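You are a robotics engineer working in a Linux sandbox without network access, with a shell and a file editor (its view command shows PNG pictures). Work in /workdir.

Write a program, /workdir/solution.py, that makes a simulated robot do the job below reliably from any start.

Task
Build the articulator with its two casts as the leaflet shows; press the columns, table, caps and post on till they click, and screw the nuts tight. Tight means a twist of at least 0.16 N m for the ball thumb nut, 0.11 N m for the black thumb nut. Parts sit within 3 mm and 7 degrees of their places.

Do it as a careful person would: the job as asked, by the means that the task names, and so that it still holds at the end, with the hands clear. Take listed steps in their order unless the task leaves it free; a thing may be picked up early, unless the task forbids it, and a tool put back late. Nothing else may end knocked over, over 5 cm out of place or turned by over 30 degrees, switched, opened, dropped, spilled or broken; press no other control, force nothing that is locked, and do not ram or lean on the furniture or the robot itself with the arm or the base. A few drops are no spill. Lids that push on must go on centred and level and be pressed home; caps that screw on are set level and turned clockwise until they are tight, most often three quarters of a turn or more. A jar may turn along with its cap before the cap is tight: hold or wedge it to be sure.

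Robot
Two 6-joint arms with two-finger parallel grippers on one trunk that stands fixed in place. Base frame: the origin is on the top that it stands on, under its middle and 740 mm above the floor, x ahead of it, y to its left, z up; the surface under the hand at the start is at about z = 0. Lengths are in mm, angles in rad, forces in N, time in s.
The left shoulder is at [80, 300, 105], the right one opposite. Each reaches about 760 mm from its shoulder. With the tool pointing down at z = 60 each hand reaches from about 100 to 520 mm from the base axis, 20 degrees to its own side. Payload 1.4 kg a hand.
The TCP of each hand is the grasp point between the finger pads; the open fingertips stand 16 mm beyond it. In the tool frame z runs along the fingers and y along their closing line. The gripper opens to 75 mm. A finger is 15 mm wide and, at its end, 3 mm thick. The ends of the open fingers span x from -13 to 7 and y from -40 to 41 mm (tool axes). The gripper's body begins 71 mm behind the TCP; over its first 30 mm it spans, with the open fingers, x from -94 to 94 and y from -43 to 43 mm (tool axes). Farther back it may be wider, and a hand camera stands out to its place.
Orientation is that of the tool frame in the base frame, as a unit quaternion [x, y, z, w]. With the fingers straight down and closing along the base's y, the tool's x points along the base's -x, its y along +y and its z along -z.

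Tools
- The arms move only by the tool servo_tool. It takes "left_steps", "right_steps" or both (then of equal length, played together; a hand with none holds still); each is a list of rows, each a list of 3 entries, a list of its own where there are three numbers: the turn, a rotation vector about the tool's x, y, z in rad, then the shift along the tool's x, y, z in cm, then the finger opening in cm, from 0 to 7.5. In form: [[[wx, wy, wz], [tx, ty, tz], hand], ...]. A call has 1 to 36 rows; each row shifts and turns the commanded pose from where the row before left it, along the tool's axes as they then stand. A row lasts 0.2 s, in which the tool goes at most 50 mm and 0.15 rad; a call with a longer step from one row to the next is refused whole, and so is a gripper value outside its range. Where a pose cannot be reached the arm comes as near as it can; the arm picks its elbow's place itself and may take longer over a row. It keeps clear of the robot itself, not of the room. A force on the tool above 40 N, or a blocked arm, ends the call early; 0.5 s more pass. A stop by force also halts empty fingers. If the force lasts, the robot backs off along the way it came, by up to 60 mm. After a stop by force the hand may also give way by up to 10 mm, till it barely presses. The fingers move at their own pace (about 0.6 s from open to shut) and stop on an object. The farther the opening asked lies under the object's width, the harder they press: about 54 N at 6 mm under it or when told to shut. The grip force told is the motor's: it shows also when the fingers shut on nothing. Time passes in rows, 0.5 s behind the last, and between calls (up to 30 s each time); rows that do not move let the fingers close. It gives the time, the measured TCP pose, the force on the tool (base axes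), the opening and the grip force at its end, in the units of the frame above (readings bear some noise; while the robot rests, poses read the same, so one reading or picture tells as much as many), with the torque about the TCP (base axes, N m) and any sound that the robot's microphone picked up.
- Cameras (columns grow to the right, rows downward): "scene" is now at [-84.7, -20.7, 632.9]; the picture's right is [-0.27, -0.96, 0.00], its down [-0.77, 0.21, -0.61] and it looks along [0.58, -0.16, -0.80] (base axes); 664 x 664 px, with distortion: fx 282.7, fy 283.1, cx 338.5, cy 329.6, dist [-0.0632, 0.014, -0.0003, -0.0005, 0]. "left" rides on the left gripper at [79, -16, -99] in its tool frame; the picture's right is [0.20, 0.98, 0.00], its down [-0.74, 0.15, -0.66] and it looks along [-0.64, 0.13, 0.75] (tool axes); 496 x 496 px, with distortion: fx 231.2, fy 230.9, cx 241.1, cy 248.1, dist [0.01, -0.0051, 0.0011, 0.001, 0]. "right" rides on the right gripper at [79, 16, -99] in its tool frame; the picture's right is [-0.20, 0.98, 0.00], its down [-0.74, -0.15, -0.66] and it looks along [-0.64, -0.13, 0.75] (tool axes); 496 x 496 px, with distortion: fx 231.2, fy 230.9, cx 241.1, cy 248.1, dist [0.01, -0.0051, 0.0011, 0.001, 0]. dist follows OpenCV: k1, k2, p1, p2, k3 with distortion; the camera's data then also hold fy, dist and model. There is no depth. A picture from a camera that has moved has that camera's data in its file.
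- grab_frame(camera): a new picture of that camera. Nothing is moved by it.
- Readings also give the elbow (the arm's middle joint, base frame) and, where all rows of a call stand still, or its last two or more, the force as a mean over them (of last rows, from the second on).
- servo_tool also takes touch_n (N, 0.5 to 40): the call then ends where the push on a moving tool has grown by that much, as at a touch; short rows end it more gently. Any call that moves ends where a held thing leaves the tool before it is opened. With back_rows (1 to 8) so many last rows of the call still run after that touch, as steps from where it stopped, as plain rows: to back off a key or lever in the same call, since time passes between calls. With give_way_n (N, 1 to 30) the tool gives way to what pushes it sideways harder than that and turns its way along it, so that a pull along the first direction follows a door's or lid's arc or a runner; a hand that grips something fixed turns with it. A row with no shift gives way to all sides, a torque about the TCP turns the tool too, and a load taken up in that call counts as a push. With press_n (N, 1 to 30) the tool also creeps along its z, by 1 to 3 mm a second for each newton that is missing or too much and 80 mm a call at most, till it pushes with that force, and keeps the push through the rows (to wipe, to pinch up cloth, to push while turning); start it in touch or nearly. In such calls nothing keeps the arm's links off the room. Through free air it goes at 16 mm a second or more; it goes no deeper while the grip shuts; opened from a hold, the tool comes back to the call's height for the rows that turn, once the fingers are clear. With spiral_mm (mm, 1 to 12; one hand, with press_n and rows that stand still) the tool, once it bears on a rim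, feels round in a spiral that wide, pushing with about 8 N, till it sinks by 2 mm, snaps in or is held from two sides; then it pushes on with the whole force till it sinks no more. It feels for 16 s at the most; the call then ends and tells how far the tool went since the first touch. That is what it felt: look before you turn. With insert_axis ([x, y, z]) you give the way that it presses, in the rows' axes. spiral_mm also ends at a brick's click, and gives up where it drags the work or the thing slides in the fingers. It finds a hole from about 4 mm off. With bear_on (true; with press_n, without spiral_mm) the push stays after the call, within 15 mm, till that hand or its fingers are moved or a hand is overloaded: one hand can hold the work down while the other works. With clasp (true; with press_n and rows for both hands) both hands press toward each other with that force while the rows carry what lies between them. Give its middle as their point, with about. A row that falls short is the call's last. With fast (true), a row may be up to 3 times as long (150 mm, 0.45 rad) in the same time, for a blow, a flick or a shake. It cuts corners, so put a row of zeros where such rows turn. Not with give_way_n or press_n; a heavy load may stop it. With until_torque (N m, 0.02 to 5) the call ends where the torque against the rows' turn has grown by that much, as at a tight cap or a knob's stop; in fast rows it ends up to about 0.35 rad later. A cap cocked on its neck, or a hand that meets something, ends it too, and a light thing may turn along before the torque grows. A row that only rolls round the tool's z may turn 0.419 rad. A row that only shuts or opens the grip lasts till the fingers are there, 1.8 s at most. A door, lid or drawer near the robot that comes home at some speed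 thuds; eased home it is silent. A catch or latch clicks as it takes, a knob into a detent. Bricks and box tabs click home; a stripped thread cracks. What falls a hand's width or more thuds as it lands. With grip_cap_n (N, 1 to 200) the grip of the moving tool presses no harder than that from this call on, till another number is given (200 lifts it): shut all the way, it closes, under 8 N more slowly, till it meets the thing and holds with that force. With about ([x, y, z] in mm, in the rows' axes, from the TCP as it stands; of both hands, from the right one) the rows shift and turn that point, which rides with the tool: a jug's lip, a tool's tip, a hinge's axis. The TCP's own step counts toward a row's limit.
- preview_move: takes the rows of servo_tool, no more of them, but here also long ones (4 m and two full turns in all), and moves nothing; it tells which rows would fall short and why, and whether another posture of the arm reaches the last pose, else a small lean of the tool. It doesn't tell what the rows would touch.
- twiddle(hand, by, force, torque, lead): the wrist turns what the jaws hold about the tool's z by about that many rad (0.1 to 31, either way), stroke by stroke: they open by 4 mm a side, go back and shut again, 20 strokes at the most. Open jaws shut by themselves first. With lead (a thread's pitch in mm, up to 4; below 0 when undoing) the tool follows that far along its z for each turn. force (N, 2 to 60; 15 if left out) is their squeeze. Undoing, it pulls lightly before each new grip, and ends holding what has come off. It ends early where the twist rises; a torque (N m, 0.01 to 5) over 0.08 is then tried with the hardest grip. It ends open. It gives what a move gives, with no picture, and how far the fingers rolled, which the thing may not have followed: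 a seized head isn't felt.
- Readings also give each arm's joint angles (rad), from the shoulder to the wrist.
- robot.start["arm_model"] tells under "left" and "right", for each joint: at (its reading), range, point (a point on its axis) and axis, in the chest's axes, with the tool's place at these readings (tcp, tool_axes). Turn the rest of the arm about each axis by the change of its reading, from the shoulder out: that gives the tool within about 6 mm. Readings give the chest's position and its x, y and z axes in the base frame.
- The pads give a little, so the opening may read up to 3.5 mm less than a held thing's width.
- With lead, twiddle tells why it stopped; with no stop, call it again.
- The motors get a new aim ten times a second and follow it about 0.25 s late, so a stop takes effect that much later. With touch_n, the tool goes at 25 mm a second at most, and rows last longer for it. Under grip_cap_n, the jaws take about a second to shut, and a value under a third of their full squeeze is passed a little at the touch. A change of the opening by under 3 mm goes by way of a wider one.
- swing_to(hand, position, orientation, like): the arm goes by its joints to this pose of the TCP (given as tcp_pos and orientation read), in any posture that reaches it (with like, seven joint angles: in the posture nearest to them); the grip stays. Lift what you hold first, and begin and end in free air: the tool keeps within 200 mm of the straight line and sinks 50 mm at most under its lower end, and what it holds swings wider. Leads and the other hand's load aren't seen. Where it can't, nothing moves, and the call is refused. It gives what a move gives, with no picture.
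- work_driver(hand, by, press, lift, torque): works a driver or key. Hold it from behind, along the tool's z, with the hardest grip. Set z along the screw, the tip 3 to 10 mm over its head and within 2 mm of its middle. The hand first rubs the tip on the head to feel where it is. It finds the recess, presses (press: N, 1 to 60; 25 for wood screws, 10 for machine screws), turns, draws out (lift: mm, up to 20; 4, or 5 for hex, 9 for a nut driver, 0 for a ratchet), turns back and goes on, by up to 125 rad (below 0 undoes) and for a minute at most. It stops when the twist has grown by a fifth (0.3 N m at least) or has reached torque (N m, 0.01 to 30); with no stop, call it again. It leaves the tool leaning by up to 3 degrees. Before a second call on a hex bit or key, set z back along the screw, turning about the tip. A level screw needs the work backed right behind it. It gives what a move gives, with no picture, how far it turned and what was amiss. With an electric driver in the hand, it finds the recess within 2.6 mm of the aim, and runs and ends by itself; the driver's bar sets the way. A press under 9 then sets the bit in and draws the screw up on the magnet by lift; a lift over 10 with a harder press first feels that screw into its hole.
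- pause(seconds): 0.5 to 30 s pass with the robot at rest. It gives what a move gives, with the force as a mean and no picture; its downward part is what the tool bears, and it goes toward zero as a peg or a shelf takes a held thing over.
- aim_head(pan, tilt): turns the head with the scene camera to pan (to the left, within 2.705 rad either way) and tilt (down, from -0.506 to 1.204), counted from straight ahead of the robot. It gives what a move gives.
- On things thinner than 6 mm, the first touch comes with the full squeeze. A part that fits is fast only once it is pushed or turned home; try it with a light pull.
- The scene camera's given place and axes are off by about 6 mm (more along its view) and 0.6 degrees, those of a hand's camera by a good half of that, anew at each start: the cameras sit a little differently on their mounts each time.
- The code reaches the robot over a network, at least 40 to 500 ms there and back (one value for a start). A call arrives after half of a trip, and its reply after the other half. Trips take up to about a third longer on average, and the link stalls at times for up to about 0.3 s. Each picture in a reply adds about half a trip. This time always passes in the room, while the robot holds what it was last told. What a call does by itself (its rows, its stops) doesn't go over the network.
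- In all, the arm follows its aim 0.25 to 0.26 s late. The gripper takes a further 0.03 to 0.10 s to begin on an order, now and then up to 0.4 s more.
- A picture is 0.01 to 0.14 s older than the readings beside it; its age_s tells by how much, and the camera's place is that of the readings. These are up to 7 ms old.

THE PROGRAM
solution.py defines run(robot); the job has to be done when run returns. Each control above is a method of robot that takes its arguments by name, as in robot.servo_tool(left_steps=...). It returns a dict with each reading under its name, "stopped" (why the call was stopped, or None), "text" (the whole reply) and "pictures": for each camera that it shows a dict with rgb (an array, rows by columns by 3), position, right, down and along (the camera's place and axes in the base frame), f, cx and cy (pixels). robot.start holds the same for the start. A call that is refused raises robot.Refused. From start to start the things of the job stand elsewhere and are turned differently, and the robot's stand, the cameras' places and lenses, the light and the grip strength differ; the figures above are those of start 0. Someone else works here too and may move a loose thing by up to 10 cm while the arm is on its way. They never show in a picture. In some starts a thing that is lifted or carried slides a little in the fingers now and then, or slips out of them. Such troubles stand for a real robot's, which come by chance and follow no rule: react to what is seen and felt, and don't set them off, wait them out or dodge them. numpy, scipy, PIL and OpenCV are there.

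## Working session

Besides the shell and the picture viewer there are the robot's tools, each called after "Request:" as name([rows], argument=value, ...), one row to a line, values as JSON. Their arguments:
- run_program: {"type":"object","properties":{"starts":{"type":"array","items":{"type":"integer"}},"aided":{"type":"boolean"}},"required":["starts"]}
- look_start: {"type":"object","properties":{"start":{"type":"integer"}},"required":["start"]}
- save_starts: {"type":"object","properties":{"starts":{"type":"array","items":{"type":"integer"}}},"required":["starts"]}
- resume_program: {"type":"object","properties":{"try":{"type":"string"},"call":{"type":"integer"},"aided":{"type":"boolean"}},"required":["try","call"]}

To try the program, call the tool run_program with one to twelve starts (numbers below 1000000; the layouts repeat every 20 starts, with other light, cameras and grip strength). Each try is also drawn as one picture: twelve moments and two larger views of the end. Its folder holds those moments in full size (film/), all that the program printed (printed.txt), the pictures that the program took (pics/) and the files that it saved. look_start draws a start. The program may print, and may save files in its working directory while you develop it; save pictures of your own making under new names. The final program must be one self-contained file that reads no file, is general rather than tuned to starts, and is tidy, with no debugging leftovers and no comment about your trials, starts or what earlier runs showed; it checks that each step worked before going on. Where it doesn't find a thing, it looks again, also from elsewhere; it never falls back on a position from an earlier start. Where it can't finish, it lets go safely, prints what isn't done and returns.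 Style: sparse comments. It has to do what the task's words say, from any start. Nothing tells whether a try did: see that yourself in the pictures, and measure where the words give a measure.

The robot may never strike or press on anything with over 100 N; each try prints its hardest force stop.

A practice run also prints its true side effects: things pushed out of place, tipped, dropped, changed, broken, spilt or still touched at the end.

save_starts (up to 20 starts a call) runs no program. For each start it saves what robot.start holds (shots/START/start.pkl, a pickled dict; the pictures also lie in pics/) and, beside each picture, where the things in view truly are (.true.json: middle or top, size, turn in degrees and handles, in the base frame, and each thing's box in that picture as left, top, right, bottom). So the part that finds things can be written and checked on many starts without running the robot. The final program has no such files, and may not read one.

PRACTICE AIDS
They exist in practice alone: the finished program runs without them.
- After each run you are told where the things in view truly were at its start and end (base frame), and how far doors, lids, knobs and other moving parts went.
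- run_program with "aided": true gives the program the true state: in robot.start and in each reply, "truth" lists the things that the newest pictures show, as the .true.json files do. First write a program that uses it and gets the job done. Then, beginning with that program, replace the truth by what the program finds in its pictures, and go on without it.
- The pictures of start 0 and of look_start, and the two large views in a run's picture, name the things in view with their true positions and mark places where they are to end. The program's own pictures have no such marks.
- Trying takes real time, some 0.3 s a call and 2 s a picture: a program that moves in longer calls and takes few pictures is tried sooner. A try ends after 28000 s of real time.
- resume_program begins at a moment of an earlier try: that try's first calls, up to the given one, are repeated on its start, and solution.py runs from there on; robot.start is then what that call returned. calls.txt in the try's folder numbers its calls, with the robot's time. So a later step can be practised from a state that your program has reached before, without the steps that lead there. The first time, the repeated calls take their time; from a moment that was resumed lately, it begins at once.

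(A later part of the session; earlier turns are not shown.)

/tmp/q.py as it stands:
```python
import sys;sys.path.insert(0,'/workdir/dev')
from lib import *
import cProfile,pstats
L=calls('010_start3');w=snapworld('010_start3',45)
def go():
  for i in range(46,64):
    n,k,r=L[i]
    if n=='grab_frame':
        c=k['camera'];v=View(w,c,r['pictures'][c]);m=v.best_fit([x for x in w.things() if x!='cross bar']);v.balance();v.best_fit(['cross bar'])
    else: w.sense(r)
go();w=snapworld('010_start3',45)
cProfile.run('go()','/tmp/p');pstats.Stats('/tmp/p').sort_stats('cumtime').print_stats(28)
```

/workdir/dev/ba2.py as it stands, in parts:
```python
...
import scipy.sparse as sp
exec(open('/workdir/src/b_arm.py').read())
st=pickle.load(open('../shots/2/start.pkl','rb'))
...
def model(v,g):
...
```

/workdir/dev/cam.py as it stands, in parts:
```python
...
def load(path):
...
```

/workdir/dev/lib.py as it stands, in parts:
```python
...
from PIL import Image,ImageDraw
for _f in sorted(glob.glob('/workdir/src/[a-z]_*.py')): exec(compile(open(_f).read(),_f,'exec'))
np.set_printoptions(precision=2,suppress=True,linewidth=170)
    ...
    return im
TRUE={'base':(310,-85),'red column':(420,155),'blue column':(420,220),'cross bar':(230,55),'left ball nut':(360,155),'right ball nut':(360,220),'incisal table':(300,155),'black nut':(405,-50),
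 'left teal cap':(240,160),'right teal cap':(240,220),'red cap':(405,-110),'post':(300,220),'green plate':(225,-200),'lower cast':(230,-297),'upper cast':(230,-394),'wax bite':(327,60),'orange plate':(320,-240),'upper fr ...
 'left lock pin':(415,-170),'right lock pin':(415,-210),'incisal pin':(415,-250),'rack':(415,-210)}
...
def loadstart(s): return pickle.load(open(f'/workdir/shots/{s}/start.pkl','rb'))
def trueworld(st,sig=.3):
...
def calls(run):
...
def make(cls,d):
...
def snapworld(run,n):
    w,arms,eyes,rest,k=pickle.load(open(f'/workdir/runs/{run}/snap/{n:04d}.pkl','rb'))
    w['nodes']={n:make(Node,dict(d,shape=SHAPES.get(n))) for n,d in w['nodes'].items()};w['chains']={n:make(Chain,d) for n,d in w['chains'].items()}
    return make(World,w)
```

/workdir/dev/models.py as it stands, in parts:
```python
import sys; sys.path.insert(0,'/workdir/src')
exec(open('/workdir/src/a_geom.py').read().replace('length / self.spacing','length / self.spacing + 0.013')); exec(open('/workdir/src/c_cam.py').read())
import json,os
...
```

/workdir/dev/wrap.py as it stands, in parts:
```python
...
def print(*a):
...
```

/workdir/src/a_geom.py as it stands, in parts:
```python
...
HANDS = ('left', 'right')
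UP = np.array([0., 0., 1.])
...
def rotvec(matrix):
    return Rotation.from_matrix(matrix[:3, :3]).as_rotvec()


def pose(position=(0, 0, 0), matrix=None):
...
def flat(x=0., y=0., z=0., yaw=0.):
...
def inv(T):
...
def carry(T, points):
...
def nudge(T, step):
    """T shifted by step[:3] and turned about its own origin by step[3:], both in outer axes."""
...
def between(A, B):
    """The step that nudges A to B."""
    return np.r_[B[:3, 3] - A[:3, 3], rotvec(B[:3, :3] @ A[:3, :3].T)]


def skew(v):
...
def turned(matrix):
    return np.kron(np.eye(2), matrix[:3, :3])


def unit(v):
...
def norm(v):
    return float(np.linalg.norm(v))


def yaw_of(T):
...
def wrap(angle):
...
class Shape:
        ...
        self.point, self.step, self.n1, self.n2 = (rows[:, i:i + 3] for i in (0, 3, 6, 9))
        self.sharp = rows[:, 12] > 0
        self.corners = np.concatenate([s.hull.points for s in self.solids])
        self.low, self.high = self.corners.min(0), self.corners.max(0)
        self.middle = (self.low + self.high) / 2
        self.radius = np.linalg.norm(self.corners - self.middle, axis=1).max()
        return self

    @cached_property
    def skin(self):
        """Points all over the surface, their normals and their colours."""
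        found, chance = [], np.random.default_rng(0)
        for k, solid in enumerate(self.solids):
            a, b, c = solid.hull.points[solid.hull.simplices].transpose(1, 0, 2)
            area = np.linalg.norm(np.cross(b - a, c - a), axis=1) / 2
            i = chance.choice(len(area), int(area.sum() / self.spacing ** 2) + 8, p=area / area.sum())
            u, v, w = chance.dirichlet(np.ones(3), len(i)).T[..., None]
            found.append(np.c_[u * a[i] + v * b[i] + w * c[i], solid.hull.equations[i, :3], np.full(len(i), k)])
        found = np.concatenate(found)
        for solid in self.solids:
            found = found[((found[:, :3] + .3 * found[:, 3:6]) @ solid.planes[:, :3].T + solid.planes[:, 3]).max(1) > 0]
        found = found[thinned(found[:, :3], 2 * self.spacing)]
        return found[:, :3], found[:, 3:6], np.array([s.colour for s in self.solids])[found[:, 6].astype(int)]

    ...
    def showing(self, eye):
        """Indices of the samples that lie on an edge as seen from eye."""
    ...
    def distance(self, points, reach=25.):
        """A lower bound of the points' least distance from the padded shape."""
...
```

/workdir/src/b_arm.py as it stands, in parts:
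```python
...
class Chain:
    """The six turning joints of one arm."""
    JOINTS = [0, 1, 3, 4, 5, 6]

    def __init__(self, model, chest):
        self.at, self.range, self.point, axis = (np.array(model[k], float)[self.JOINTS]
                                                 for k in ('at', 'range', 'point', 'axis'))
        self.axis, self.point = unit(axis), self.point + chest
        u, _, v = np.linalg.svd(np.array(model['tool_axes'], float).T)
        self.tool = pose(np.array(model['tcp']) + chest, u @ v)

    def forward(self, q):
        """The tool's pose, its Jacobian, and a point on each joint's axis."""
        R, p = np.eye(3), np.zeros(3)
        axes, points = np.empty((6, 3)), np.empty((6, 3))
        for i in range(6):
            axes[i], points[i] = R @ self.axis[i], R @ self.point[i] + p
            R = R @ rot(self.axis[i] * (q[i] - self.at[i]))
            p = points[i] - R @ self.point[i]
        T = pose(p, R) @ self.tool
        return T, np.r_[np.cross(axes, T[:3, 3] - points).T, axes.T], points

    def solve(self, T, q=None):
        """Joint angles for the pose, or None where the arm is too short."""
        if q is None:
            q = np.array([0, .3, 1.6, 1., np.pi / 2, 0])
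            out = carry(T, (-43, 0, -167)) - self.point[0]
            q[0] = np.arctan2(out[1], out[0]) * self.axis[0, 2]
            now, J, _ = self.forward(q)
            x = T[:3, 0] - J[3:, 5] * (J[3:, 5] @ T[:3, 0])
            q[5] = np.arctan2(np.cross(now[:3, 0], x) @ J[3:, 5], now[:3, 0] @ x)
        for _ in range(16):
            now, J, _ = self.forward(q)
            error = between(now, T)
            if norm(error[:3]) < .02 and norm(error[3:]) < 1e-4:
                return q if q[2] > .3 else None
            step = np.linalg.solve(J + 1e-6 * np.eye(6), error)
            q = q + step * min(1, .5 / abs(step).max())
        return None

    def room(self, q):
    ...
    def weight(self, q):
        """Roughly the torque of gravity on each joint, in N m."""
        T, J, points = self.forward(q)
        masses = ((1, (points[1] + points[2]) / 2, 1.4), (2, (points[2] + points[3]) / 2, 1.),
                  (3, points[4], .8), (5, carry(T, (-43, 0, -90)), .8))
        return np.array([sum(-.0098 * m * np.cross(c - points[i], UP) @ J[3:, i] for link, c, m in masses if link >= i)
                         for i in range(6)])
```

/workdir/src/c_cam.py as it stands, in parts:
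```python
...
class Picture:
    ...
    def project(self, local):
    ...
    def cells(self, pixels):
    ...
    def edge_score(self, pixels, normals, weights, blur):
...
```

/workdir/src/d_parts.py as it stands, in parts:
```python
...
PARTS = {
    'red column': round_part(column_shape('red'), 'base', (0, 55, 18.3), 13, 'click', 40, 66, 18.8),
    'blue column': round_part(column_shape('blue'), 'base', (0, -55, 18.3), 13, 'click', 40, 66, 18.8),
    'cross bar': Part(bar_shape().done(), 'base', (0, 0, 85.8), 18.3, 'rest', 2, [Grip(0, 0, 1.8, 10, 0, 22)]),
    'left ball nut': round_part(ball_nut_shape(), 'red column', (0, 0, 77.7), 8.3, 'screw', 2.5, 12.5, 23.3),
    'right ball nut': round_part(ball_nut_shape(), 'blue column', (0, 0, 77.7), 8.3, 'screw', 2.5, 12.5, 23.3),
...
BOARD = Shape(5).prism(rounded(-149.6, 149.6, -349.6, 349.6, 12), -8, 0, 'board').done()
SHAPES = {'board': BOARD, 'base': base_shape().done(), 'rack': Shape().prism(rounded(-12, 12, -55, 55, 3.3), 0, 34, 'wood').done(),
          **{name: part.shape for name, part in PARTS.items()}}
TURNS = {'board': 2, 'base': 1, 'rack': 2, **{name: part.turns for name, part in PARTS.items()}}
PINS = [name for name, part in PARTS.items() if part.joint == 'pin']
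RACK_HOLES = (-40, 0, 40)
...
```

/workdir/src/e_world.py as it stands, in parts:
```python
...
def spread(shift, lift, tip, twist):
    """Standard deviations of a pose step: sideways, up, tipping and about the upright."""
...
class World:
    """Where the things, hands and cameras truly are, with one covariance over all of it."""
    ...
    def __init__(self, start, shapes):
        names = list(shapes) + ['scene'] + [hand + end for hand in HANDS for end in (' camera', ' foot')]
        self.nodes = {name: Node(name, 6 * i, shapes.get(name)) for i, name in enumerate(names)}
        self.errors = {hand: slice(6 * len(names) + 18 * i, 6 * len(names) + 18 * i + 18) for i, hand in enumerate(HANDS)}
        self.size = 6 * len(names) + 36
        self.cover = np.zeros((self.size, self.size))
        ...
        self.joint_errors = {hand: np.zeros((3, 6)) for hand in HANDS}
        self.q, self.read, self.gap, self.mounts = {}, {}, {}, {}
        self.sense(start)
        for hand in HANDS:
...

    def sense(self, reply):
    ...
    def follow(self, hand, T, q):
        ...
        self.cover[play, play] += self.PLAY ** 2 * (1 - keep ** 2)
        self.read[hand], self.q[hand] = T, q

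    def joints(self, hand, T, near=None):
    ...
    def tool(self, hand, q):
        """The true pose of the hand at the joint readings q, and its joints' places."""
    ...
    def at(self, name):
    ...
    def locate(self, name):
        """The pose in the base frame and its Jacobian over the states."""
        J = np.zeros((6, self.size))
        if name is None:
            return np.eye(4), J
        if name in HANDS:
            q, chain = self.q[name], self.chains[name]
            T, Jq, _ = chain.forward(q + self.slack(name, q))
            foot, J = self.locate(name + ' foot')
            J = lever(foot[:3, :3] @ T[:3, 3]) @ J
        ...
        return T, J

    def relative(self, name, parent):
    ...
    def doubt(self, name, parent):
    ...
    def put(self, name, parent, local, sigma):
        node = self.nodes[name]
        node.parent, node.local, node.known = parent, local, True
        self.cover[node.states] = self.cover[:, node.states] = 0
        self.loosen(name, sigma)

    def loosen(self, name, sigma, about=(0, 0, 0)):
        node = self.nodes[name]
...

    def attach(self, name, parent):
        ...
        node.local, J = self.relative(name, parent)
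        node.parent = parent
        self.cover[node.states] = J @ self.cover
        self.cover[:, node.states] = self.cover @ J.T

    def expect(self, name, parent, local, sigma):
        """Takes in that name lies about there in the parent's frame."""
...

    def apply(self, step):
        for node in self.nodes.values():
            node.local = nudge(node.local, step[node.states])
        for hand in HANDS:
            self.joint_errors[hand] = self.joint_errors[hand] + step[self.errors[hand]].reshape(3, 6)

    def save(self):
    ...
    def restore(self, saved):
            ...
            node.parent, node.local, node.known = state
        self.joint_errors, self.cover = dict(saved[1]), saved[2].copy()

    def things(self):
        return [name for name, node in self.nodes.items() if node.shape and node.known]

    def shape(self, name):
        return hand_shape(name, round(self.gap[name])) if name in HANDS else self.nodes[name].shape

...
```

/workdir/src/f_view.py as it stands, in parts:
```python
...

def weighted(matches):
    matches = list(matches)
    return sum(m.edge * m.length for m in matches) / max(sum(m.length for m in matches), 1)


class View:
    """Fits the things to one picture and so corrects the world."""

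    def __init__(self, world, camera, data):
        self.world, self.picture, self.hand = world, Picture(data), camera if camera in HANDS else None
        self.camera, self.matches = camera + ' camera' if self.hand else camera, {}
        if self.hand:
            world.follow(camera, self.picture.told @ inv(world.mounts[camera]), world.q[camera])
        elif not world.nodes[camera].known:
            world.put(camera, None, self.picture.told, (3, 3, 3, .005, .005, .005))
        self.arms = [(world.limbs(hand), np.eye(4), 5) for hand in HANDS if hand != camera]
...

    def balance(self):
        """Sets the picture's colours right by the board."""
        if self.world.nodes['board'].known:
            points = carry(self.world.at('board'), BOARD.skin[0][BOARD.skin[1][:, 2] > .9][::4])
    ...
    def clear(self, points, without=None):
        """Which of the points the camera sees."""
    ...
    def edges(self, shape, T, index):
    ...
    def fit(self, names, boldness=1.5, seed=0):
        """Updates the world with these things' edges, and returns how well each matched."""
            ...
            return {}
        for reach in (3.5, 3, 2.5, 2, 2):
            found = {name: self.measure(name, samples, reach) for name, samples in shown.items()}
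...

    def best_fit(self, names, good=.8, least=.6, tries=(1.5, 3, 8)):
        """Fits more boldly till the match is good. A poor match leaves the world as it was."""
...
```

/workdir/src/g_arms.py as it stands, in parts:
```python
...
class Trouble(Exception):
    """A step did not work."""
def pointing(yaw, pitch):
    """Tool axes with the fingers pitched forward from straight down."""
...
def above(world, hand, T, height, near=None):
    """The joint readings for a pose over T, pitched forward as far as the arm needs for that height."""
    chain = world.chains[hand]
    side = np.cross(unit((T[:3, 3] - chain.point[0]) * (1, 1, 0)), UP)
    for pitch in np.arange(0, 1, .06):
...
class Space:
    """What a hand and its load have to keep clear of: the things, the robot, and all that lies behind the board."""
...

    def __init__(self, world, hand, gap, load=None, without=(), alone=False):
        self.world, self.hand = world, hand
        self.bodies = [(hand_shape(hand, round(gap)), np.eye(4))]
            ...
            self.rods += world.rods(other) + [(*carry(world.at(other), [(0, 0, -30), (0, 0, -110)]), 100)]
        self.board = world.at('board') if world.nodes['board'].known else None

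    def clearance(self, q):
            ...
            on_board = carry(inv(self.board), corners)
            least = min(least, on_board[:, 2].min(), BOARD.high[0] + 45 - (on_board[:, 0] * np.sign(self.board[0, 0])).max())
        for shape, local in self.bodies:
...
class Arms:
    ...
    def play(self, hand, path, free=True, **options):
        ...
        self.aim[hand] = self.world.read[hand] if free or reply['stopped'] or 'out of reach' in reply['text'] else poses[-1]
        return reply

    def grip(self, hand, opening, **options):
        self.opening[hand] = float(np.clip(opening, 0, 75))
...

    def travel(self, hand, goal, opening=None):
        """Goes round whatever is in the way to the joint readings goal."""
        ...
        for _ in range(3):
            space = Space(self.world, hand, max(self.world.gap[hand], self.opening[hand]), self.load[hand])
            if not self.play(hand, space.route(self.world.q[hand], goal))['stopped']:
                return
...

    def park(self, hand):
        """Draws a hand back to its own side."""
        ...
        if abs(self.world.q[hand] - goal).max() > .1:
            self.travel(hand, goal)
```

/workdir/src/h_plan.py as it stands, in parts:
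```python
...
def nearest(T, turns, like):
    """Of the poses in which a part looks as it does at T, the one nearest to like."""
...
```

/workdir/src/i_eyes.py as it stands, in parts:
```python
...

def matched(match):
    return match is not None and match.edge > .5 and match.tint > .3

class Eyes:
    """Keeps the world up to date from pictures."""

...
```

```bash
cd /workdir && python3 - <<'E'
s=open('src/a_geom.py').read()
s=s.replace('''    return Rotation.from_matrix(matrix[:3, :3]).as_rotvec()
''','''    return cv2.Rodrigues(matrix[:3, :3])[0].ravel()


def cross(a, b):
    return a[..., [1, 2, 0]] * b[..., [2, 0, 1]] - a[..., [2, 0, 1]] * b[..., [1, 2, 0]]
''')
s=s.replace('''    return np.kron(np.eye(2), matrix[:3, :3])
''','''    A = np.zeros((6, 6))
    A[:3, :3] = A[3:, 3:] = matrix[:3, :3]
    return A
''')
s=s.replace("return np.r_[B[:3, 3] - A[:3, 3], rotvec(B[:3, :3] @ A[:3, :3].T)]","return np.concatenate([B[:3, 3] - A[:3, 3], rotvec(B[:3, :3] @ A[:3, :3].T)])")
s=s.replace("return float(np.linalg.norm(v))","return float(np.dot(v, v)) ** .5")
s=s.replace("np.cross(","cross(")
open('src/a_geom.py','w').write(s)
s=open('src/b_arm.py').read()
old=s[s.index("    def forward(self"):s.index("    def solve(self")]
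new='''    def forward(self, q):
        """The tool's pose, its Jacobian, and a point on each joint's axis."""
        angle = (q - self.at)[:, None, None]
        links = np.eye(4) + np.sin(angle) * self.twist + (1 - np.cos(angle)) * (self.twist @ self.twist)
        for i in range(1, 6):
            links[i] = links[i - 1] @ links[i]
        axes = (links[:, :3, :3] @ self.axis[:, :, None])[..., 0]
        points = (links[:, :3, :3] @ self.point[:, :, None])[..., 0] + links[:, :3, 3]
        T = links[5] @ self.tool
        return T, np.concatenate([cross(axes, T[:3, 3] - points).T, axes.T]), points

'''
s=s.replace(old,new)
s=s.replace('''        self.tool = pose(np.array(model['tcp']) + chest, u @ v)
''','''        self.tool = pose(np.array(model['tcp']) + chest, u @ v)
        self.twist = np.zeros((6, 4, 4))
        self.twist[:, :3, :3], self.twist[:, :3, 3] = [skew(a) for a in self.axis], cross(self.point, self.axis)
''')
old=s[s.index("        masses = (("):]
new='''        centres = np.array([(points[1] + points[2]) / 2, (points[2] + points[3]) / 2, points[4], carry(T, (-43, 0, -90))])
        return (cross(self.MASSES @ centres - self.MASSES.sum(1)[:, None] * points, UP) * J[3:].T).sum(1) * -.0098
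'''
s=s.replace(old,new)
s=s.replace("    JOINTS = [0, 1, 3, 4, 5, 6]\n","    JOINTS = [0, 1, 3, 4, 5, 6]\n    MASSES = np.array([1.4, 1., .8, .8]) * (np.arange(6)[:, None] <= (1, 2, 3, 5))\n")
s=s.replace("np.cross(","cross(")
s=s.replace('''            step = np.linalg.solve(J + 1e-6 * np.eye(6), error)
''','''            step = np.linalg.solve(J + 1e-6 * np.eye(6), error)
            if q[2] < .1:
                break
''')
open('src/b_arm.py','w').write(s)
s=open('src/e_world.py').read()
s=s.replace('''        """The pose in the base frame and its Jacobian over the states."""
        J = np.zeros((6, self.size))
''','''        """The pose in the base frame and its Jacobian over the states."""
        if name not in self.located:
            self.located[name] = self.work_out(name)
        return self.located[name]

    def work_out(self, name):
        J = np.zeros((6, self.size))
''')
s=s.replace("self.q, self.read, self.gap, self.mounts = {}, {}, {}, {}","self.q, self.read, self.gap, self.mounts, self.located = {}, {}, {}, {}, {}")
s=s.replace("        self.read[hand], self.q[hand] = T, q\n","        self.read[hand], self.q[hand], self.located = T, q, {}\n")
s=s.replace("        node.parent, node.local, node.known = parent, local, True\n","        node.parent, node.local, node.known, self.located = parent, local, True, {}\n")
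s=s.replace("        node.parent = parent\n","        node.parent, self.located = parent, {}\n")
s=s.replace('''    def apply(self, step):
        for node in self.nodes.values():
            node.local = nudge(node.local, step[node.states])
''','''    def apply(self, step):
        self.located = {}
        for node in self.nodes.values():
            node.local = nudge(node.local, step[node.states])
''')
s=s.replace("self.joint_errors, self.cover = dict(saved[1]), saved[2].copy()","self.joint_errors, self.cover, self.located = dict(saved[1]), saved[2].copy(), {}")
s=s.replace('''        return [name for name, node in self.nodes.items() if node.shape and node.known]
''','''        return [name for name, node in self.nodes.items() if node.shape and self.known(name)]

    def known(self, name):
        return name not in self.nodes or (self.nodes[name].known and self.known(self.nodes[name].parent))
''')
open('src/e_world.py','w').write(s)
for f in ['src/f_view.py','src/g_arms.py']:
    s=open(f).read().replace("np.cross(","cross(");open(f,'w').write(s)
s=open('dev/lib.py').read()
s=s.replace("w['chains']={n:make(Chain,d) for n,d in w['chains'].items()}","st=pickle.load(open(f'/workdir/runs/{run}/calls.pkl','rb'));w['chains']={h:Chain(st['arm_model'][h],np.array(st['chest position'])) for h in HANDS} if 'arm_model' in st else {n:make(Chain,d) for n,d in w['chains'].items()};w['located']={}")
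open('dev/lib.py','w').write(s)
E
python3 /tmp/q.py | cut -c1-130 | sed 's/\/workdir\/src\///; s/\/nix.*//' | grep -v "^$" | head -24
```

```text
Tue Dec 22 01:08:42 2026    /tmp/p
         731113 function calls (724771 primitive calls) in 10.193 seconds
   Ordered by: cumulative time
   List reduced from 247 to 28 due to restriction <28>
   ncalls  tottime  percall  cumtime  percall filename:lineno(function)
        1    0.000    0.000   10.197   10.197 {built-in method builtins.exec}
        1    0.002    0.002   10.197   10.197 <string>:1(<module>)
        1    0.007    0.007   10.196   10.196 /tmp/q.py:5(go)
       12    0.002    0.000    9.728    0.811 f_view.py:158(best_fit)
       28    0.127    0.005    9.717    0.347 f_view.py:130(fit)
       42    0.692    0.016    4.305    0.103 f_view.py:80(search)
      850    0.242    0.000    3.118    0.004 f_view.py:112(measure)
       46    0.084    0.002    1.911    0.042 f_view.py:52(visible)
       66    0.378    0.006    1.633    0.025 c_cam.py:67(edge_score)
       58    0.136    0.002    1.534    0.026 f_view.py:38(clear)
     1177    0.126    0.000    1.118    0.001 f_view.py:73(edges)
      850    0.336    0.000    1.085    0.001 c_cam.py:87(find_edges)
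     1450    0.385    0.000    1.029    0.001 a_geom.py:229(hides)
     1822    0.034    0.000    0.977    0.001 {built-in method builtins.sum}
     1504    0.125    0.000    0.883    0.001 f_view.py:66(motion)
     3928    0.522    0.000    0.797    0.000 c_cam.py:28(project)
      982    0.323    0.000    0.771    0.001 c_cam.py:46(cells)
       66    0.232    0.004    0.735    0.011 c_cam.py:71(edge_map)
      916    0.038    0.000    0.664    0.001 c_cam.py:63(tint_score)
```

```bash
cd /workdir && python3 - <<'E'
s=open('src/f_view.py').read()
old=s[s.index("def weighted("):s.index("class View:")]
new='''def weighted(matches):
    matches = list(matches)
    return sum(m.edge * m.length for m in matches) / max(sum(m.length for m in matches), 1)


def matched(match):
    return match is not None and match.edge > .62 and match.tint > .3


def telling(match):
    """Whether enough of a thing should show to say that it is not there."""
    return match is not None and match.share > .45 and match.length > 70


'''
s=s.replace(old,new)
s=s.replace("for reach in (3.5, 3, 2.5, 2, 2):","for reach in (3.5, 3, 2.3, 2):")
old=s[s.index("    def best_fit(self"):]
new='''    def quality(self, matches):
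        """How well the picture matched, leaving out one loose thing that may have been moved."""
        roots = {name: self.world.root(name) for name in matches}
        rests = [[m for name, m in matches.items() if roots[name] != root] for root in set(roots.values()) - {'board'}]
        return max([weighted(matches.values())] + [weighted(rest) - .08 for rest in rests if sum(m.length for m in rest) > 400])

    def best_fit(self, names, good=.78, least=.6, tries=(1.5, 3, 8)):
        """Fits more boldly till the match is good. A poor match leaves the world as it was."""
        before, best = self.world.save(), None
        for seed, boldness in enumerate(tries):
            self.world.restore(before)
            matches = self.fit(names, boldness, seed)
            if best is None or self.quality(matches) > best[0] + .02:
                best = self.quality(matches), matches, self.world.save()
            if best[0] >= good or not matches:
                break
        self.world.restore(best[2] if best[0] >= least else before)
        return best[1]

    def find_board(self):
        """Finds the place where a rectangle of the board's size covers most of its colour."""
        cell, best = 6, (0, None)
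        grid = np.stack(np.meshgrid(np.arange(40, 660, cell), np.arange(-620, 620, cell), -BOARD.low[2], indexing='ij'), -1)[:, :, 0]
        points = grid.reshape(-1, 3)
        evidence = (self.picture.tint('board')[self.picture.cells(self.pixels(points))] - .25) * self.clear(points)
        offsets = np.stack(np.meshgrid(*[np.arange(-64, 65) * cell] * 2, 0, indexing='ij'), -1)[:, :, 0]
        for yaw in np.arange(-np.pi / 2, np.pi / 2, .025):
            inside = (abs(carry(flat(yaw=-yaw), offsets))[..., :2] < BOARD.high[:2]).all(-1).astype(float)
            score = cv2.filter2D(evidence.reshape(grid.shape[:2]), -1, inside, borderType=cv2.BORDER_CONSTANT) / inside.sum()
            if score.max() > best[0]:
                best = score.max(), flat(*points[score.argmax()], yaw)
        if best[0] > .08:
            self.world.put('board', None, best[1], spread(6, .5, .002, .02))
            self.balance()
        return best[0] > .08

    def guesses(self, name, rest, spots):
        """Likely poses of a thing that rests at one of the spots, by its main colour and its upper edges."""
        shape, picture, floor = self.world.shape(name), self.picture, self.world.at('board')
        core = carry(rest, shape.skin[0])[shape.skin[2] == shape.colour]
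        core = core[np.random.default_rng(0).permutation(len(core))[:36]]
        anchor = core[np.linalg.norm(core - core.mean(0), axis=1).argmin()]
        rim = shape.showing(carry(inv(rest), (0, 0, 1e4)))
        rim = rim[np.random.default_rng(0).permutation(len(rim))[:90]]
        rim, along = carry(rest, shape.point[rim]), unit(shape.step[rim]) @ rest[:3, :3].T
        if TURNS[name] == 0 and abs(rest[2, 2]) > .9:
            anchor, yaws = np.array([0, 0, core[:, 2].mean()]), [0.]
        else:
            yaws = np.arange(0, 2 * np.pi / max(TURNS[name], 1), min(5.5 / shape.radius, .25))
        marks = carry(floor, spots + anchor * UP)
        keep = np.flatnonzero(picture.tint(shape.colour)[picture.cells(self.pixels(marks))] > (.3 if yaws[-1] else .1))
        spots = spots[keep[self.clear(marks[keep])]]
        seen_from, found = inv(self.world.at(self.camera)) @ floor, []
        spots_seen = carry(seen_from, spots).astype(np.float32)
        for yaw in yaws if len(spots) else ():
            swing = flat(yaw=yaw) @ pose(anchor * (-1, -1, 0))

            def pixels(local, where):
                offsets = carry(swing, local) @ seen_from[:3, :3].T
                return picture.project(spots_seen[where, None] + offsets.astype(np.float32))

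            tint = picture.tint(shape.colour)[picture.cells(pixels(core, slice(None)))].mean(1)
            top = np.argsort(-tint)[:300]
            ends = pixels(rim, top)
            normals = (pixels(rim + along, top) - ends)[..., ::-1] * (1, -1)
            score = tint[top] * (picture.edge_score(ends, normals, np.ones(len(rim)), 3) + .1)
            found += [(score[k], pose(spots[top[k]]) @ swing @ rest) for k in np.argsort(-score)[:40]]
        return found

    def crowded(self, name, T):
        """Whether another thing already takes up that place."""
        world, points = self.world, carry(T, self.world.shape(name).cloud[::3])
        return any(world.shape(other).distance(carry(inv(world.at(other)), points), 1) < -3
                   for other in world.things() if other != 'board' and world.root(other) != world.root(name))

    def candidates(self, name, beyond):
        """Where a missing thing may be: in the rack, on the board or, with beyond, beside it."""
        world, shape = self.world, self.world.shape(name)
        if name in PINS:
            taken = [world.relative(pin, 'rack')[0][:3, 3] for pin in PINS if world.known(pin)]
            for T in [flat(0, y) for y in RACK_HOLES] if world.known('rack') else ():
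                if all(norm(p - T[:3, 3]) > 12 for p in taken):
                    yield 'rack', T, spread(.3, .2, .03, 0)
            return
        spots = np.array(list(product(range(-248, 249, 4), range(-448, 449, 4), (0.,))))
        outside = (abs(spots[:, :2]) > BOARD.high[:2]).any(1)
        spots = spots[outside] + BOARD.low[2] * UP if beyond else spots[~outside]
        found, tried = sorted(self.guesses(name, np.eye(4), spots), key=lambda guess: -guess[0]), []
        for score, T in found:
            if len(tried) == 4 or score < max(.65 * found[0][0], .15):
                return
            if all(norm(step[:3]) + norm(step[3:]) * shape.radius > 14 for step in (between(T, other) for other in tried)):
                tried.append(T)
                yield 'board', T, spread(3, .05, .001, min(3 / shape.radius, .15) * bool(TURNS[name]))

    def find(self, names, beyond=False):
        """Looks all over the picture for things that are missing. Of things that look alike, the best
        match is settled first."""
        world, names = self.world, list(names)
        while names:
            before, best = world.save(), (0,)
            for name in names:
                for parent, local, sigma in list(self.candidates(name, beyond)):
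                    world.put(name, parent, local, sigma)
                    if parent == 'rack':
                        world.loosen(name, spread(0, 0, .025, 0), (0, 0, 20))
                    matches = {} if self.crowded(name, world.at(name)) else self.fit(world.family(name))
                    match, edge = matches.get(name), weighted(matches.values())
                    if match and edge > .7 + .1 * beyond and match.tint > .45 and match.share > .4 and not self.crowded(name, world.at(name)):
                        if edge + .5 * match.tint + .3 * match.share > best[0]:
                            best = edge + .5 * match.tint + .3 * match.share, name, world.save(), match
                    world.restore(before)
                    if best[0] > 1.5 and len(names) == 1:
                        break
            if not best[0]:
                return
            world.restore(best[2])
            names.remove(best[1])
            self.matches[best[1]] = best[3]
'''
s=s.replace(old,new)
s=s.replace("if self.world.nodes['board'].known:","if self.world.known('board'):").replace("elif not world.nodes[camera].known:","elif not world.known(camera):")
open('src/f_view.py','w').write(s)
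s=open('src/e_world.py').read()
s=s.replace('''    def shape(self, name):''','''    def root(self, name):
        """The loose thing that name is a part of, or lies on."""
        parent = self.nodes[name].parent if name in self.nodes else None
        return self.root(parent) if parent in SHAPES and parent != 'board' else name

    def family(self, name):
        return [name] + [kin for n, node in self.nodes.items() if node.parent == name and node.known and node.shape for kin in self.family(n)]

    def shape(self, name):''')
open('src/e_world.py','w').write(s)
s=open('src/a_geom.py').read()
s=s.replace('''    @cached_property
    def cloud(self):''','''    @cached_property
    def colour(self):
        """The colour that shows most from above."""
        colours, counts = np.unique(self.skin[2][self.skin[1][:, 2] > -.5], return_counts=True)
        return colours[counts.argmax()]

    @cached_property
    def cloud(self):''')
open('src/a_geom.py','w').write(s)
s=open('src/i_eyes.py').read()
s=s[:s.index("def matched")]+s[s.index("class Eyes"):]
open('src/i_eyes.py','w').write(s)
E
cat > dev/t9.py <<'E'
from lib import *
GROUPS=[['base'],['red column'],['blue column'],['rack'],['green plate'],['orange plate'],['lower cast'],['wax bite'],['left teal cap'],['right teal cap'],['red cap'],['left ball nut'],['right ball nut']]
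print({n:str(s.colour) for n,s in SHAPES.items()})
for s in eval(sys.argv[1]):
    st=loadstart(s);w=World(st,SHAPES);v=View(w,'scene',st['pictures']['scene']);t=time.time();ts=[]
    ok=v.find_board() and v.find_board();b0=w.at('board')[:3,3].round();m=v.best_fit(['board']);ts.append(round(time.time()-t,1))
    for g in GROUPS:
        t0=time.time();v.find(g);ts.append(round(time.time()-t0,1))
    out=[]
    B=flat(305,-85,8)@inv(w.at('board'))
    for n in sum(GROUPS,[]):
        if not w.nodes[n].known: out.append(n+' --');continue
        T=B@w.at(n);e=min(norm(T[:2,3]-TRUE[m]) for m in TRUE if m.split()[-2:]==n.split()[-2:]);y=np.degrees(wrap(yaw_of(T)*TURNS[n])/max(TURNS[n],1))
        if e>4 or abs(y)>6: out.append(f'{n} {e:.0f}mm {y:.0f}d {np.round(v.matches[n],2)}')
    print(s,b0,w.at('board')[:3,3].round(),np.round(m['board'],2),round(time.time()-t),out[:4])
print(ts)
E
cd dev; python3 t9.py "range(0,20,2)" & python3 t9.py "range(1,20,2)" | tail -n +2 > /tmp/o2; wait; cat /tmp/o2
```

```text
{'board': 'board', 'base': 'white', 'rack': 'wood', 'red column': 'red', 'blue column': 'blue', 'cross bar': 'steel', 'left ball nut': 'brass', 'right ball nut': 'brass', 'green plate': 'green', 'incisal table': 'black', 'lower cast': 'sand', 'wax bite': 'pink', 'upper cast': 'white', 'orange plate': 'orange', 'upper frame': 'steel', 'black nut': 'black', 'post': 'white', 'left teal cap': 'teal', 'right teal cap': 'teal', 'incisal pin': 'steel', 'left lock pin': 'yellow', 'right lock pin': 'yellow', 'red cap': 'red'}
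0 [316. -92.   8.] [313. -92.   8.] [  0.88 812.66   1.     0.77] 9 []
2 [298. -86.   8.] [289. -88.   8.] [  0.87 819.24   1.     0.76] 10 ['base 12mm 0d [  0.75 524.61   0.84   0.95]', 'rack 18mm -0d [  0.85 156.4    0.77   1.  ]', 'green plate 16mm 2d [  0.98 138.45   0.81   1.  ]', 'orange plate 16mm 5d [  0.83 133.4    0.77   1.  ]']
4 [298. -74.   8.] [302. -74.   8.] [  0.9  884.61   1.     0.79] 7 []
6 [310. -80.   8.] [309. -82.   8.] [  0.98 973.71   1.     0.76] 8 []
8 [310. -80.   8.] [306. -83.   8.] [  0.91 805.25   1.     0.79] 7 []
10 [298. -86.   8.] [307. -83.   8.] [  0.96 977.6    1.     0.78] 10 []
12 [310. -68.   8.] [304. -76.   8.] [   0.95 1097.96    1.      0.8 ] 9 []
14 [304. -80.   8.] [306. -82.   8.] [  0.94 856.21   1.     0.78] 10 []
16 [298. -80.   8.] [300. -84.   8.] [  0.89 790.37   1.     0.78] 10 []
18 [298. -86.   8.] [304. -88.   8.] [  0.97 979.82   1.     0.78] 9 []
[2.3, 3.0, 0.1, 0.1, 0.5, 0.4, 0.6, 0.6, 0.3, 0.1, 0.1, 0.1, 0.3, 0.3]
1 [304. -80.   8.] [302. -81.   8.] [  0.98 969.78   1.     0.78] 8 []
3 [298. -68.   8.] [299. -72.   8.] [  0.95 987.72   1.     0.79] 11 []
5 [298. -92.   8.] [305. -88.   8.] [  0.91 838.61   1.     0.77] 11 []
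7 [310. -74.   8.] [303. -79.   8.] [  0.96 906.01   1.     0.79] 7 []
9 [310. -74.   8.] [307. -77.   8.] [  0.97 917.9    1.     0.79] 9 []
11 [310. -86.   8.] [310. -88.   8.] [  0.87 784.48   1.     0.78] 11 []
13 [304. -80.   8.] [301. -81.   8.] [  0.89 805.26   1.     0.78] 10 []
15 [310. -80.   8.] [307. -82.   8.] [  0.94 846.63   1.     0.78] 6 ['lower cast 4mm -0d [  0.98 113.88   0.94   0.58]']
17 [304. -86.   8.] [301. -87.   8.] [   0.97 1004.99    1.      0.77] 8 []
19 [304. -74.   8.] [303. -78.   8.] [  0.9  811.08   1.     0.79] 9 []
[2.1, 3.0, 0.1, 0.1, 0.6, 0.5, 0.5, 0.7, 0.4, 0.2, 0.2, 0.1, 0.4, 0.3]
```

```bash
cd /workdir && python3 - <<'E'
s=open('src/f_view.py').read()
s=s.replace("""            self.world.put('board', None, best[1], spread(6, .5, .002, .02))
""","""            self.world.put('board', None, best[1], spread(50, .5, .002, .2))
            self.world.expect('board', self.camera, self.world.relative('board', self.camera)[0], (3, 3, 3, .01, .01, .01))
""")
s=s.replace("(3, 3, 3, .005, .005, .005))","(4, 4, 4, .006, .006, .006))")
open('src/f_view.py','w').write(s)
s=open('src/g_arms.py').read()
s=s.replace("def __init__(self, world, hand, gap, load=None, without=(), alone=False):\n        self.world, self.hand = world, hand","def __init__(self, world, hand, gap, load=None, without=(), alone=False, floor=0.):\n        self.world, self.hand, self.floor = world, hand, floor")
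s=s.replace("on_board[:, 2].min(), BOARD","on_board[:, 2].min() - self.floor, BOARD")
s=s.replace("self.board = world.at('board') if world.nodes['board'].known else None","self.board = world.at('board') if world.known('board') else None")
s=s.replace("def travel(self, hand, goal, opening=None):","def travel(self, hand, goal, opening=None, floor=0.):")
s=s.replace("self.opening[hand]), self.load[hand])\n","self.opening[hand]), self.load[hand], floor=floor)\n")
s=s.replace('''    def park(self, hand):''','''    def park(self, hand, floor=0.):''').replace("            self.travel(hand, goal)\n","            self.travel(hand, goal, floor=floor)\n")
s=s.replace('''        return reply

    def grip''','''        if self.load[hand] and self.world.gap[hand] < min(grip.width for grip in PARTS[self.load[hand]].grips) - 6:
            name, self.load[hand] = self.load[hand], None
            self.world.forget(name)
            raise Trouble(f'the {name} slipped out of the {hand} hand')
        return reply

    def grip''')
open('src/g_arms.py','w').write(s)
s=open('src/e_world.py').read()
s=s.replace('''    def loosen(self''','''    def forget(self, name):
        """Marks a thing as missing; it keeps its last place as a hint."""
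        self.attach(name, 'board')
        self.nodes[name].known = False

    def loosen(self''')
open('src/e_world.py','w').write(s)
E
cat > src/i_eyes.py <<'E'


# ---------------------------------------------------------------- looking

TWINS = ['incisal table', 'black nut']
STATIONS = [(-75, -250), (-75, -70), (-75, 90), (-75, 260), (35, -140), (35, -300), (35, 20), (35, 200)]


class Eyes:
    """Keeps the world up to date from pictures."""

    def __init__(self, robot, world, arms):
        self.robot, self.world, self.arms, self.fast = robot, world, arms, set()

    def missing(self):
        return [name for name in SHAPES if not self.world.nodes[name].known]

    def look(self, camera, unsure=()):
        """Takes a picture and fits it. Unsure things are fitted after the rest; what is not there is marked missing."""
        world, held = self.world, self.arms.load.get(camera)
        view = View(world, camera, self.robot.grab_frame(camera=camera)['pictures'][camera])
        if view.hand and world.gap[camera] > 45 and not held and world.doubt(view.camera, camera)[:3].max() > .25:
            view.best_fit([camera])
        apart = [kin for name in [*unsure, *filter(None, self.arms.load.values())] for kin in world.family(name)]
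        view.matches = view.best_fit([name for name in world.things() if name not in apart])
        view.balance()
        if held:
            view.matches.update(view.best_fit([held]))
        if view.quality(view.matches) > .6:
            poor = [name for name, match in view.matches.items() if telling(match) and not matched(match)]
            for name in [*unsure, *poor]:
                if world.known(name) and name not in ('board', held, *self.fast):
                    self.check(view, name, name in poor)
        return view

    def check(self, view, name, moved):
        world, before = self.world, self.world.save()
        if moved:
            world.loosen(name, spread(2.5, 1.5 * (world.nodes[name].parent != 'board'), .04 * (name in PINS), .05 * bool(TURNS[name])))
        view.matches.update(view.best_fit(world.family(name)))
        if not matched(view.matches.get(name)):
            world.restore(before)
            if telling(view.matches.get(name)) and view.hand:
                for lost in TWINS if name in TWINS else [name]:
                    if lost == name or world.nodes[lost].parent == 'board':
                        world.forget(lost)
                self.find(view, self.missing())

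    def find(self, view, names, beyond=False):
        """Things of a clear colour go first, so that they are not taken for the grey ones."""
        for name in sorted(names, key=lambda n: (n != 'base', n in PINS, SHAPES[n].colour in ('white', 'steel'), -SHAPES[n].radius * (n not in PINS))):
            if name in self.missing():
                view.find([n for n in TWINS if n in self.missing()] if name in TWINS else [name], beyond)

    def survey(self, x, y):
        """Looks over the board from high above a place on it."""
        world, arms = self.world, self.arms
        board = nearest(world.at('board'), 2, np.eye(4))
        spot, floor = carry(board, (x, y, 0)), max(SHAPES[name].high[2] for name in self.missing())
        hand = HANDS[int(spot[1] < 0)]
        out = spot - world.chains[hand].point[0]
        arms.park(HANDS[hand == 'left'], floor)
        arms.travel(hand, above(world, hand, pose(spot, pointing(.6 * np.arctan2(out[1], out[0]), 0)), max(floor + 36, 130)), 75, floor)
        return self.look(hand)

    def overview(self):
        for hand in HANDS:
            self.arms.park(hand, max([SHAPES[name].high[2] for name in self.missing()], default=0))
        return self.look('scene')

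    def discover(self):
        """Finds the board and the coloured things from the head, and the rest from the hands."""
        for pan, tilt in ((None, None), (0, 1.05), (-.3, 1.15)):
            if pan is not None:
                self.world.sense(self.robot.aim_head(pan=pan, tilt=tilt))
                self.world.nodes['scene'].known = False
            view = self.overview()
            if view.find_board() and view.find_board() and matched(view.best_fit(['board']).get('board')):
                self.find(view, [n for n in self.missing() if n == 'base' or n not in PINS and SHAPES[n].colour not in ('white', 'steel', 'black')])
                return self.search(False)
            self.world.nodes['board'].known = False
        raise Trouble('the board was not found')

    def search(self, from_head=True):
        """Looks for what is missing: from the head, then from the hands, at last also beside the board."""
        if self.missing() and from_head:
            self.find(self.overview(), self.missing())
        for beyond, station in product((False, True), STATIONS):
            if self.missing():
                self.find(self.survey(*station), self.missing(), beyond)
        if self.missing():
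            raise Trouble('not found: ' + ', '.join(self.missing()))
E
cat > /tmp/q.py <<'E'
import sys;sys.path.insert(0,'/workdir/dev')
from lib import *
st=loadstart(0);w=trueworld(st)
for x,y in STATIONS:
    spot=carry(w.at('board'),(x,y,0));hand=HANDS[int(spot[1]<0)];out=spot-w.chains[hand].point[0]
    for f in (130,20):
        q=above(w,hand,pose(spot,pointing(.6*np.arctan2(out[1],out[0]),0)),max(f+36,130));T=w.tool(hand,q)[0]
        print(hand,T[:3,3],np.degrees(np.arccos(-T[2,2])).round(),q,Space(w,hand,75,floor=f,alone=True).clearance(q))
E
python3 /tmp/q.py; cd dev; python3 t9.py "[2,15,0]" | tail -n +2
```

```text
right [ 230. -335.  174.] 3.0 [-0.19 -0.24  1.83  1.49  1.57 -0.06] 19.163708772214648
right [ 230. -335.  138.] 0.0 [-0.19 -0.21  1.96  1.39  1.57 -0.07] 30.0
right [ 230. -155.  174.] 3.0 [ 0.66 -0.06  1.68  1.46  1.57  0.23] 18.701165503719466
right [ 230. -155.  138.] 0.0 [ 0.66 -0.02  1.8   1.37  1.57  0.24] 30.0
left [230.   5. 174.] 7.0 [1.   0.34 1.22 1.46 1.56 0.37] 17.184040354244473
left [230.   5. 138.] 0.0 [1.   0.43 1.24 1.46 1.57 0.37] 30.0
left [230. 175. 174.] 3.0 [ 0.59 -0.11  1.72  1.46  1.57  0.21] 18.764335985874737
left [230. 175. 138.] 0.0 [ 0.59 -0.07  1.84  1.37  1.57  0.21] 30.0
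right [ 340. -225.  174.] 3.0 [0.25 0.2  1.4  1.48 1.57 0.09] 19.10860678174606
right [ 340. -225.  138.] 0.0 [0.25 0.24 1.51 1.39 1.57 0.09] 30.0
right [ 340. -385.  174.] 3.0 [-0.28  0.21  1.39  1.48  1.57 -0.1 ] 19.077558480937938
right [ 340. -385.  138.] 0.0 [-0.28  0.25  1.5   1.4   1.57 -0.1 ] 30.0
right [339.99 -65.   174.  ] 10.0 [0.67 0.39 1.14 1.43 1.56 0.25] 16.914970989353435
right [340. -65. 138.] 3.0 [0.67 0.49 1.15 1.44 1.57 0.25] 30.0
left [340. 115. 174.] 7.0 [0.56 0.33 1.23 1.46 1.57 0.21] 17.98331813066585
left [340. 115. 138.] 0.0 [0.56 0.42 1.26 1.46 1.57 0.21] 30.0
2 [298. -86.   8.] [311. -85.   8.] [  0.97 818.19   1.     0.78] 9 ['blue column 4mm 0d [ 0.99 79.96  0.84  0.98]', 'rack 7mm 0d [  0.95 152.76   0.79   1.  ]', 'green plate 5mm 3d [  0.97 136.     0.83   1.  ]', 'orange plate 7mm -1d [  0.86 136.9    0.82   1.  ]']
15 [310. -80.   8.] [306. -82.   8.] [  0.91 843.53   1.     0.78] 9 ['green plate 5mm 2d [  0.99 139.17   0.9    1.  ]', 'orange plate 5mm -1d [  0.85 139.46   0.78   1.  ]', 'lower cast 6mm 2d [  0.99 107.91   0.93   0.55]']
0 [316. -92.   8.] [313. -90.   8.] [  0.9  799.03   1.     0.75] 8 []
[1.6, 2.9, 0.1, 0.1, 0.5, 0.5, 0.6, 0.6, 0.3, 0.2, 0.2, 0.1, 0.4, 0.2]
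```

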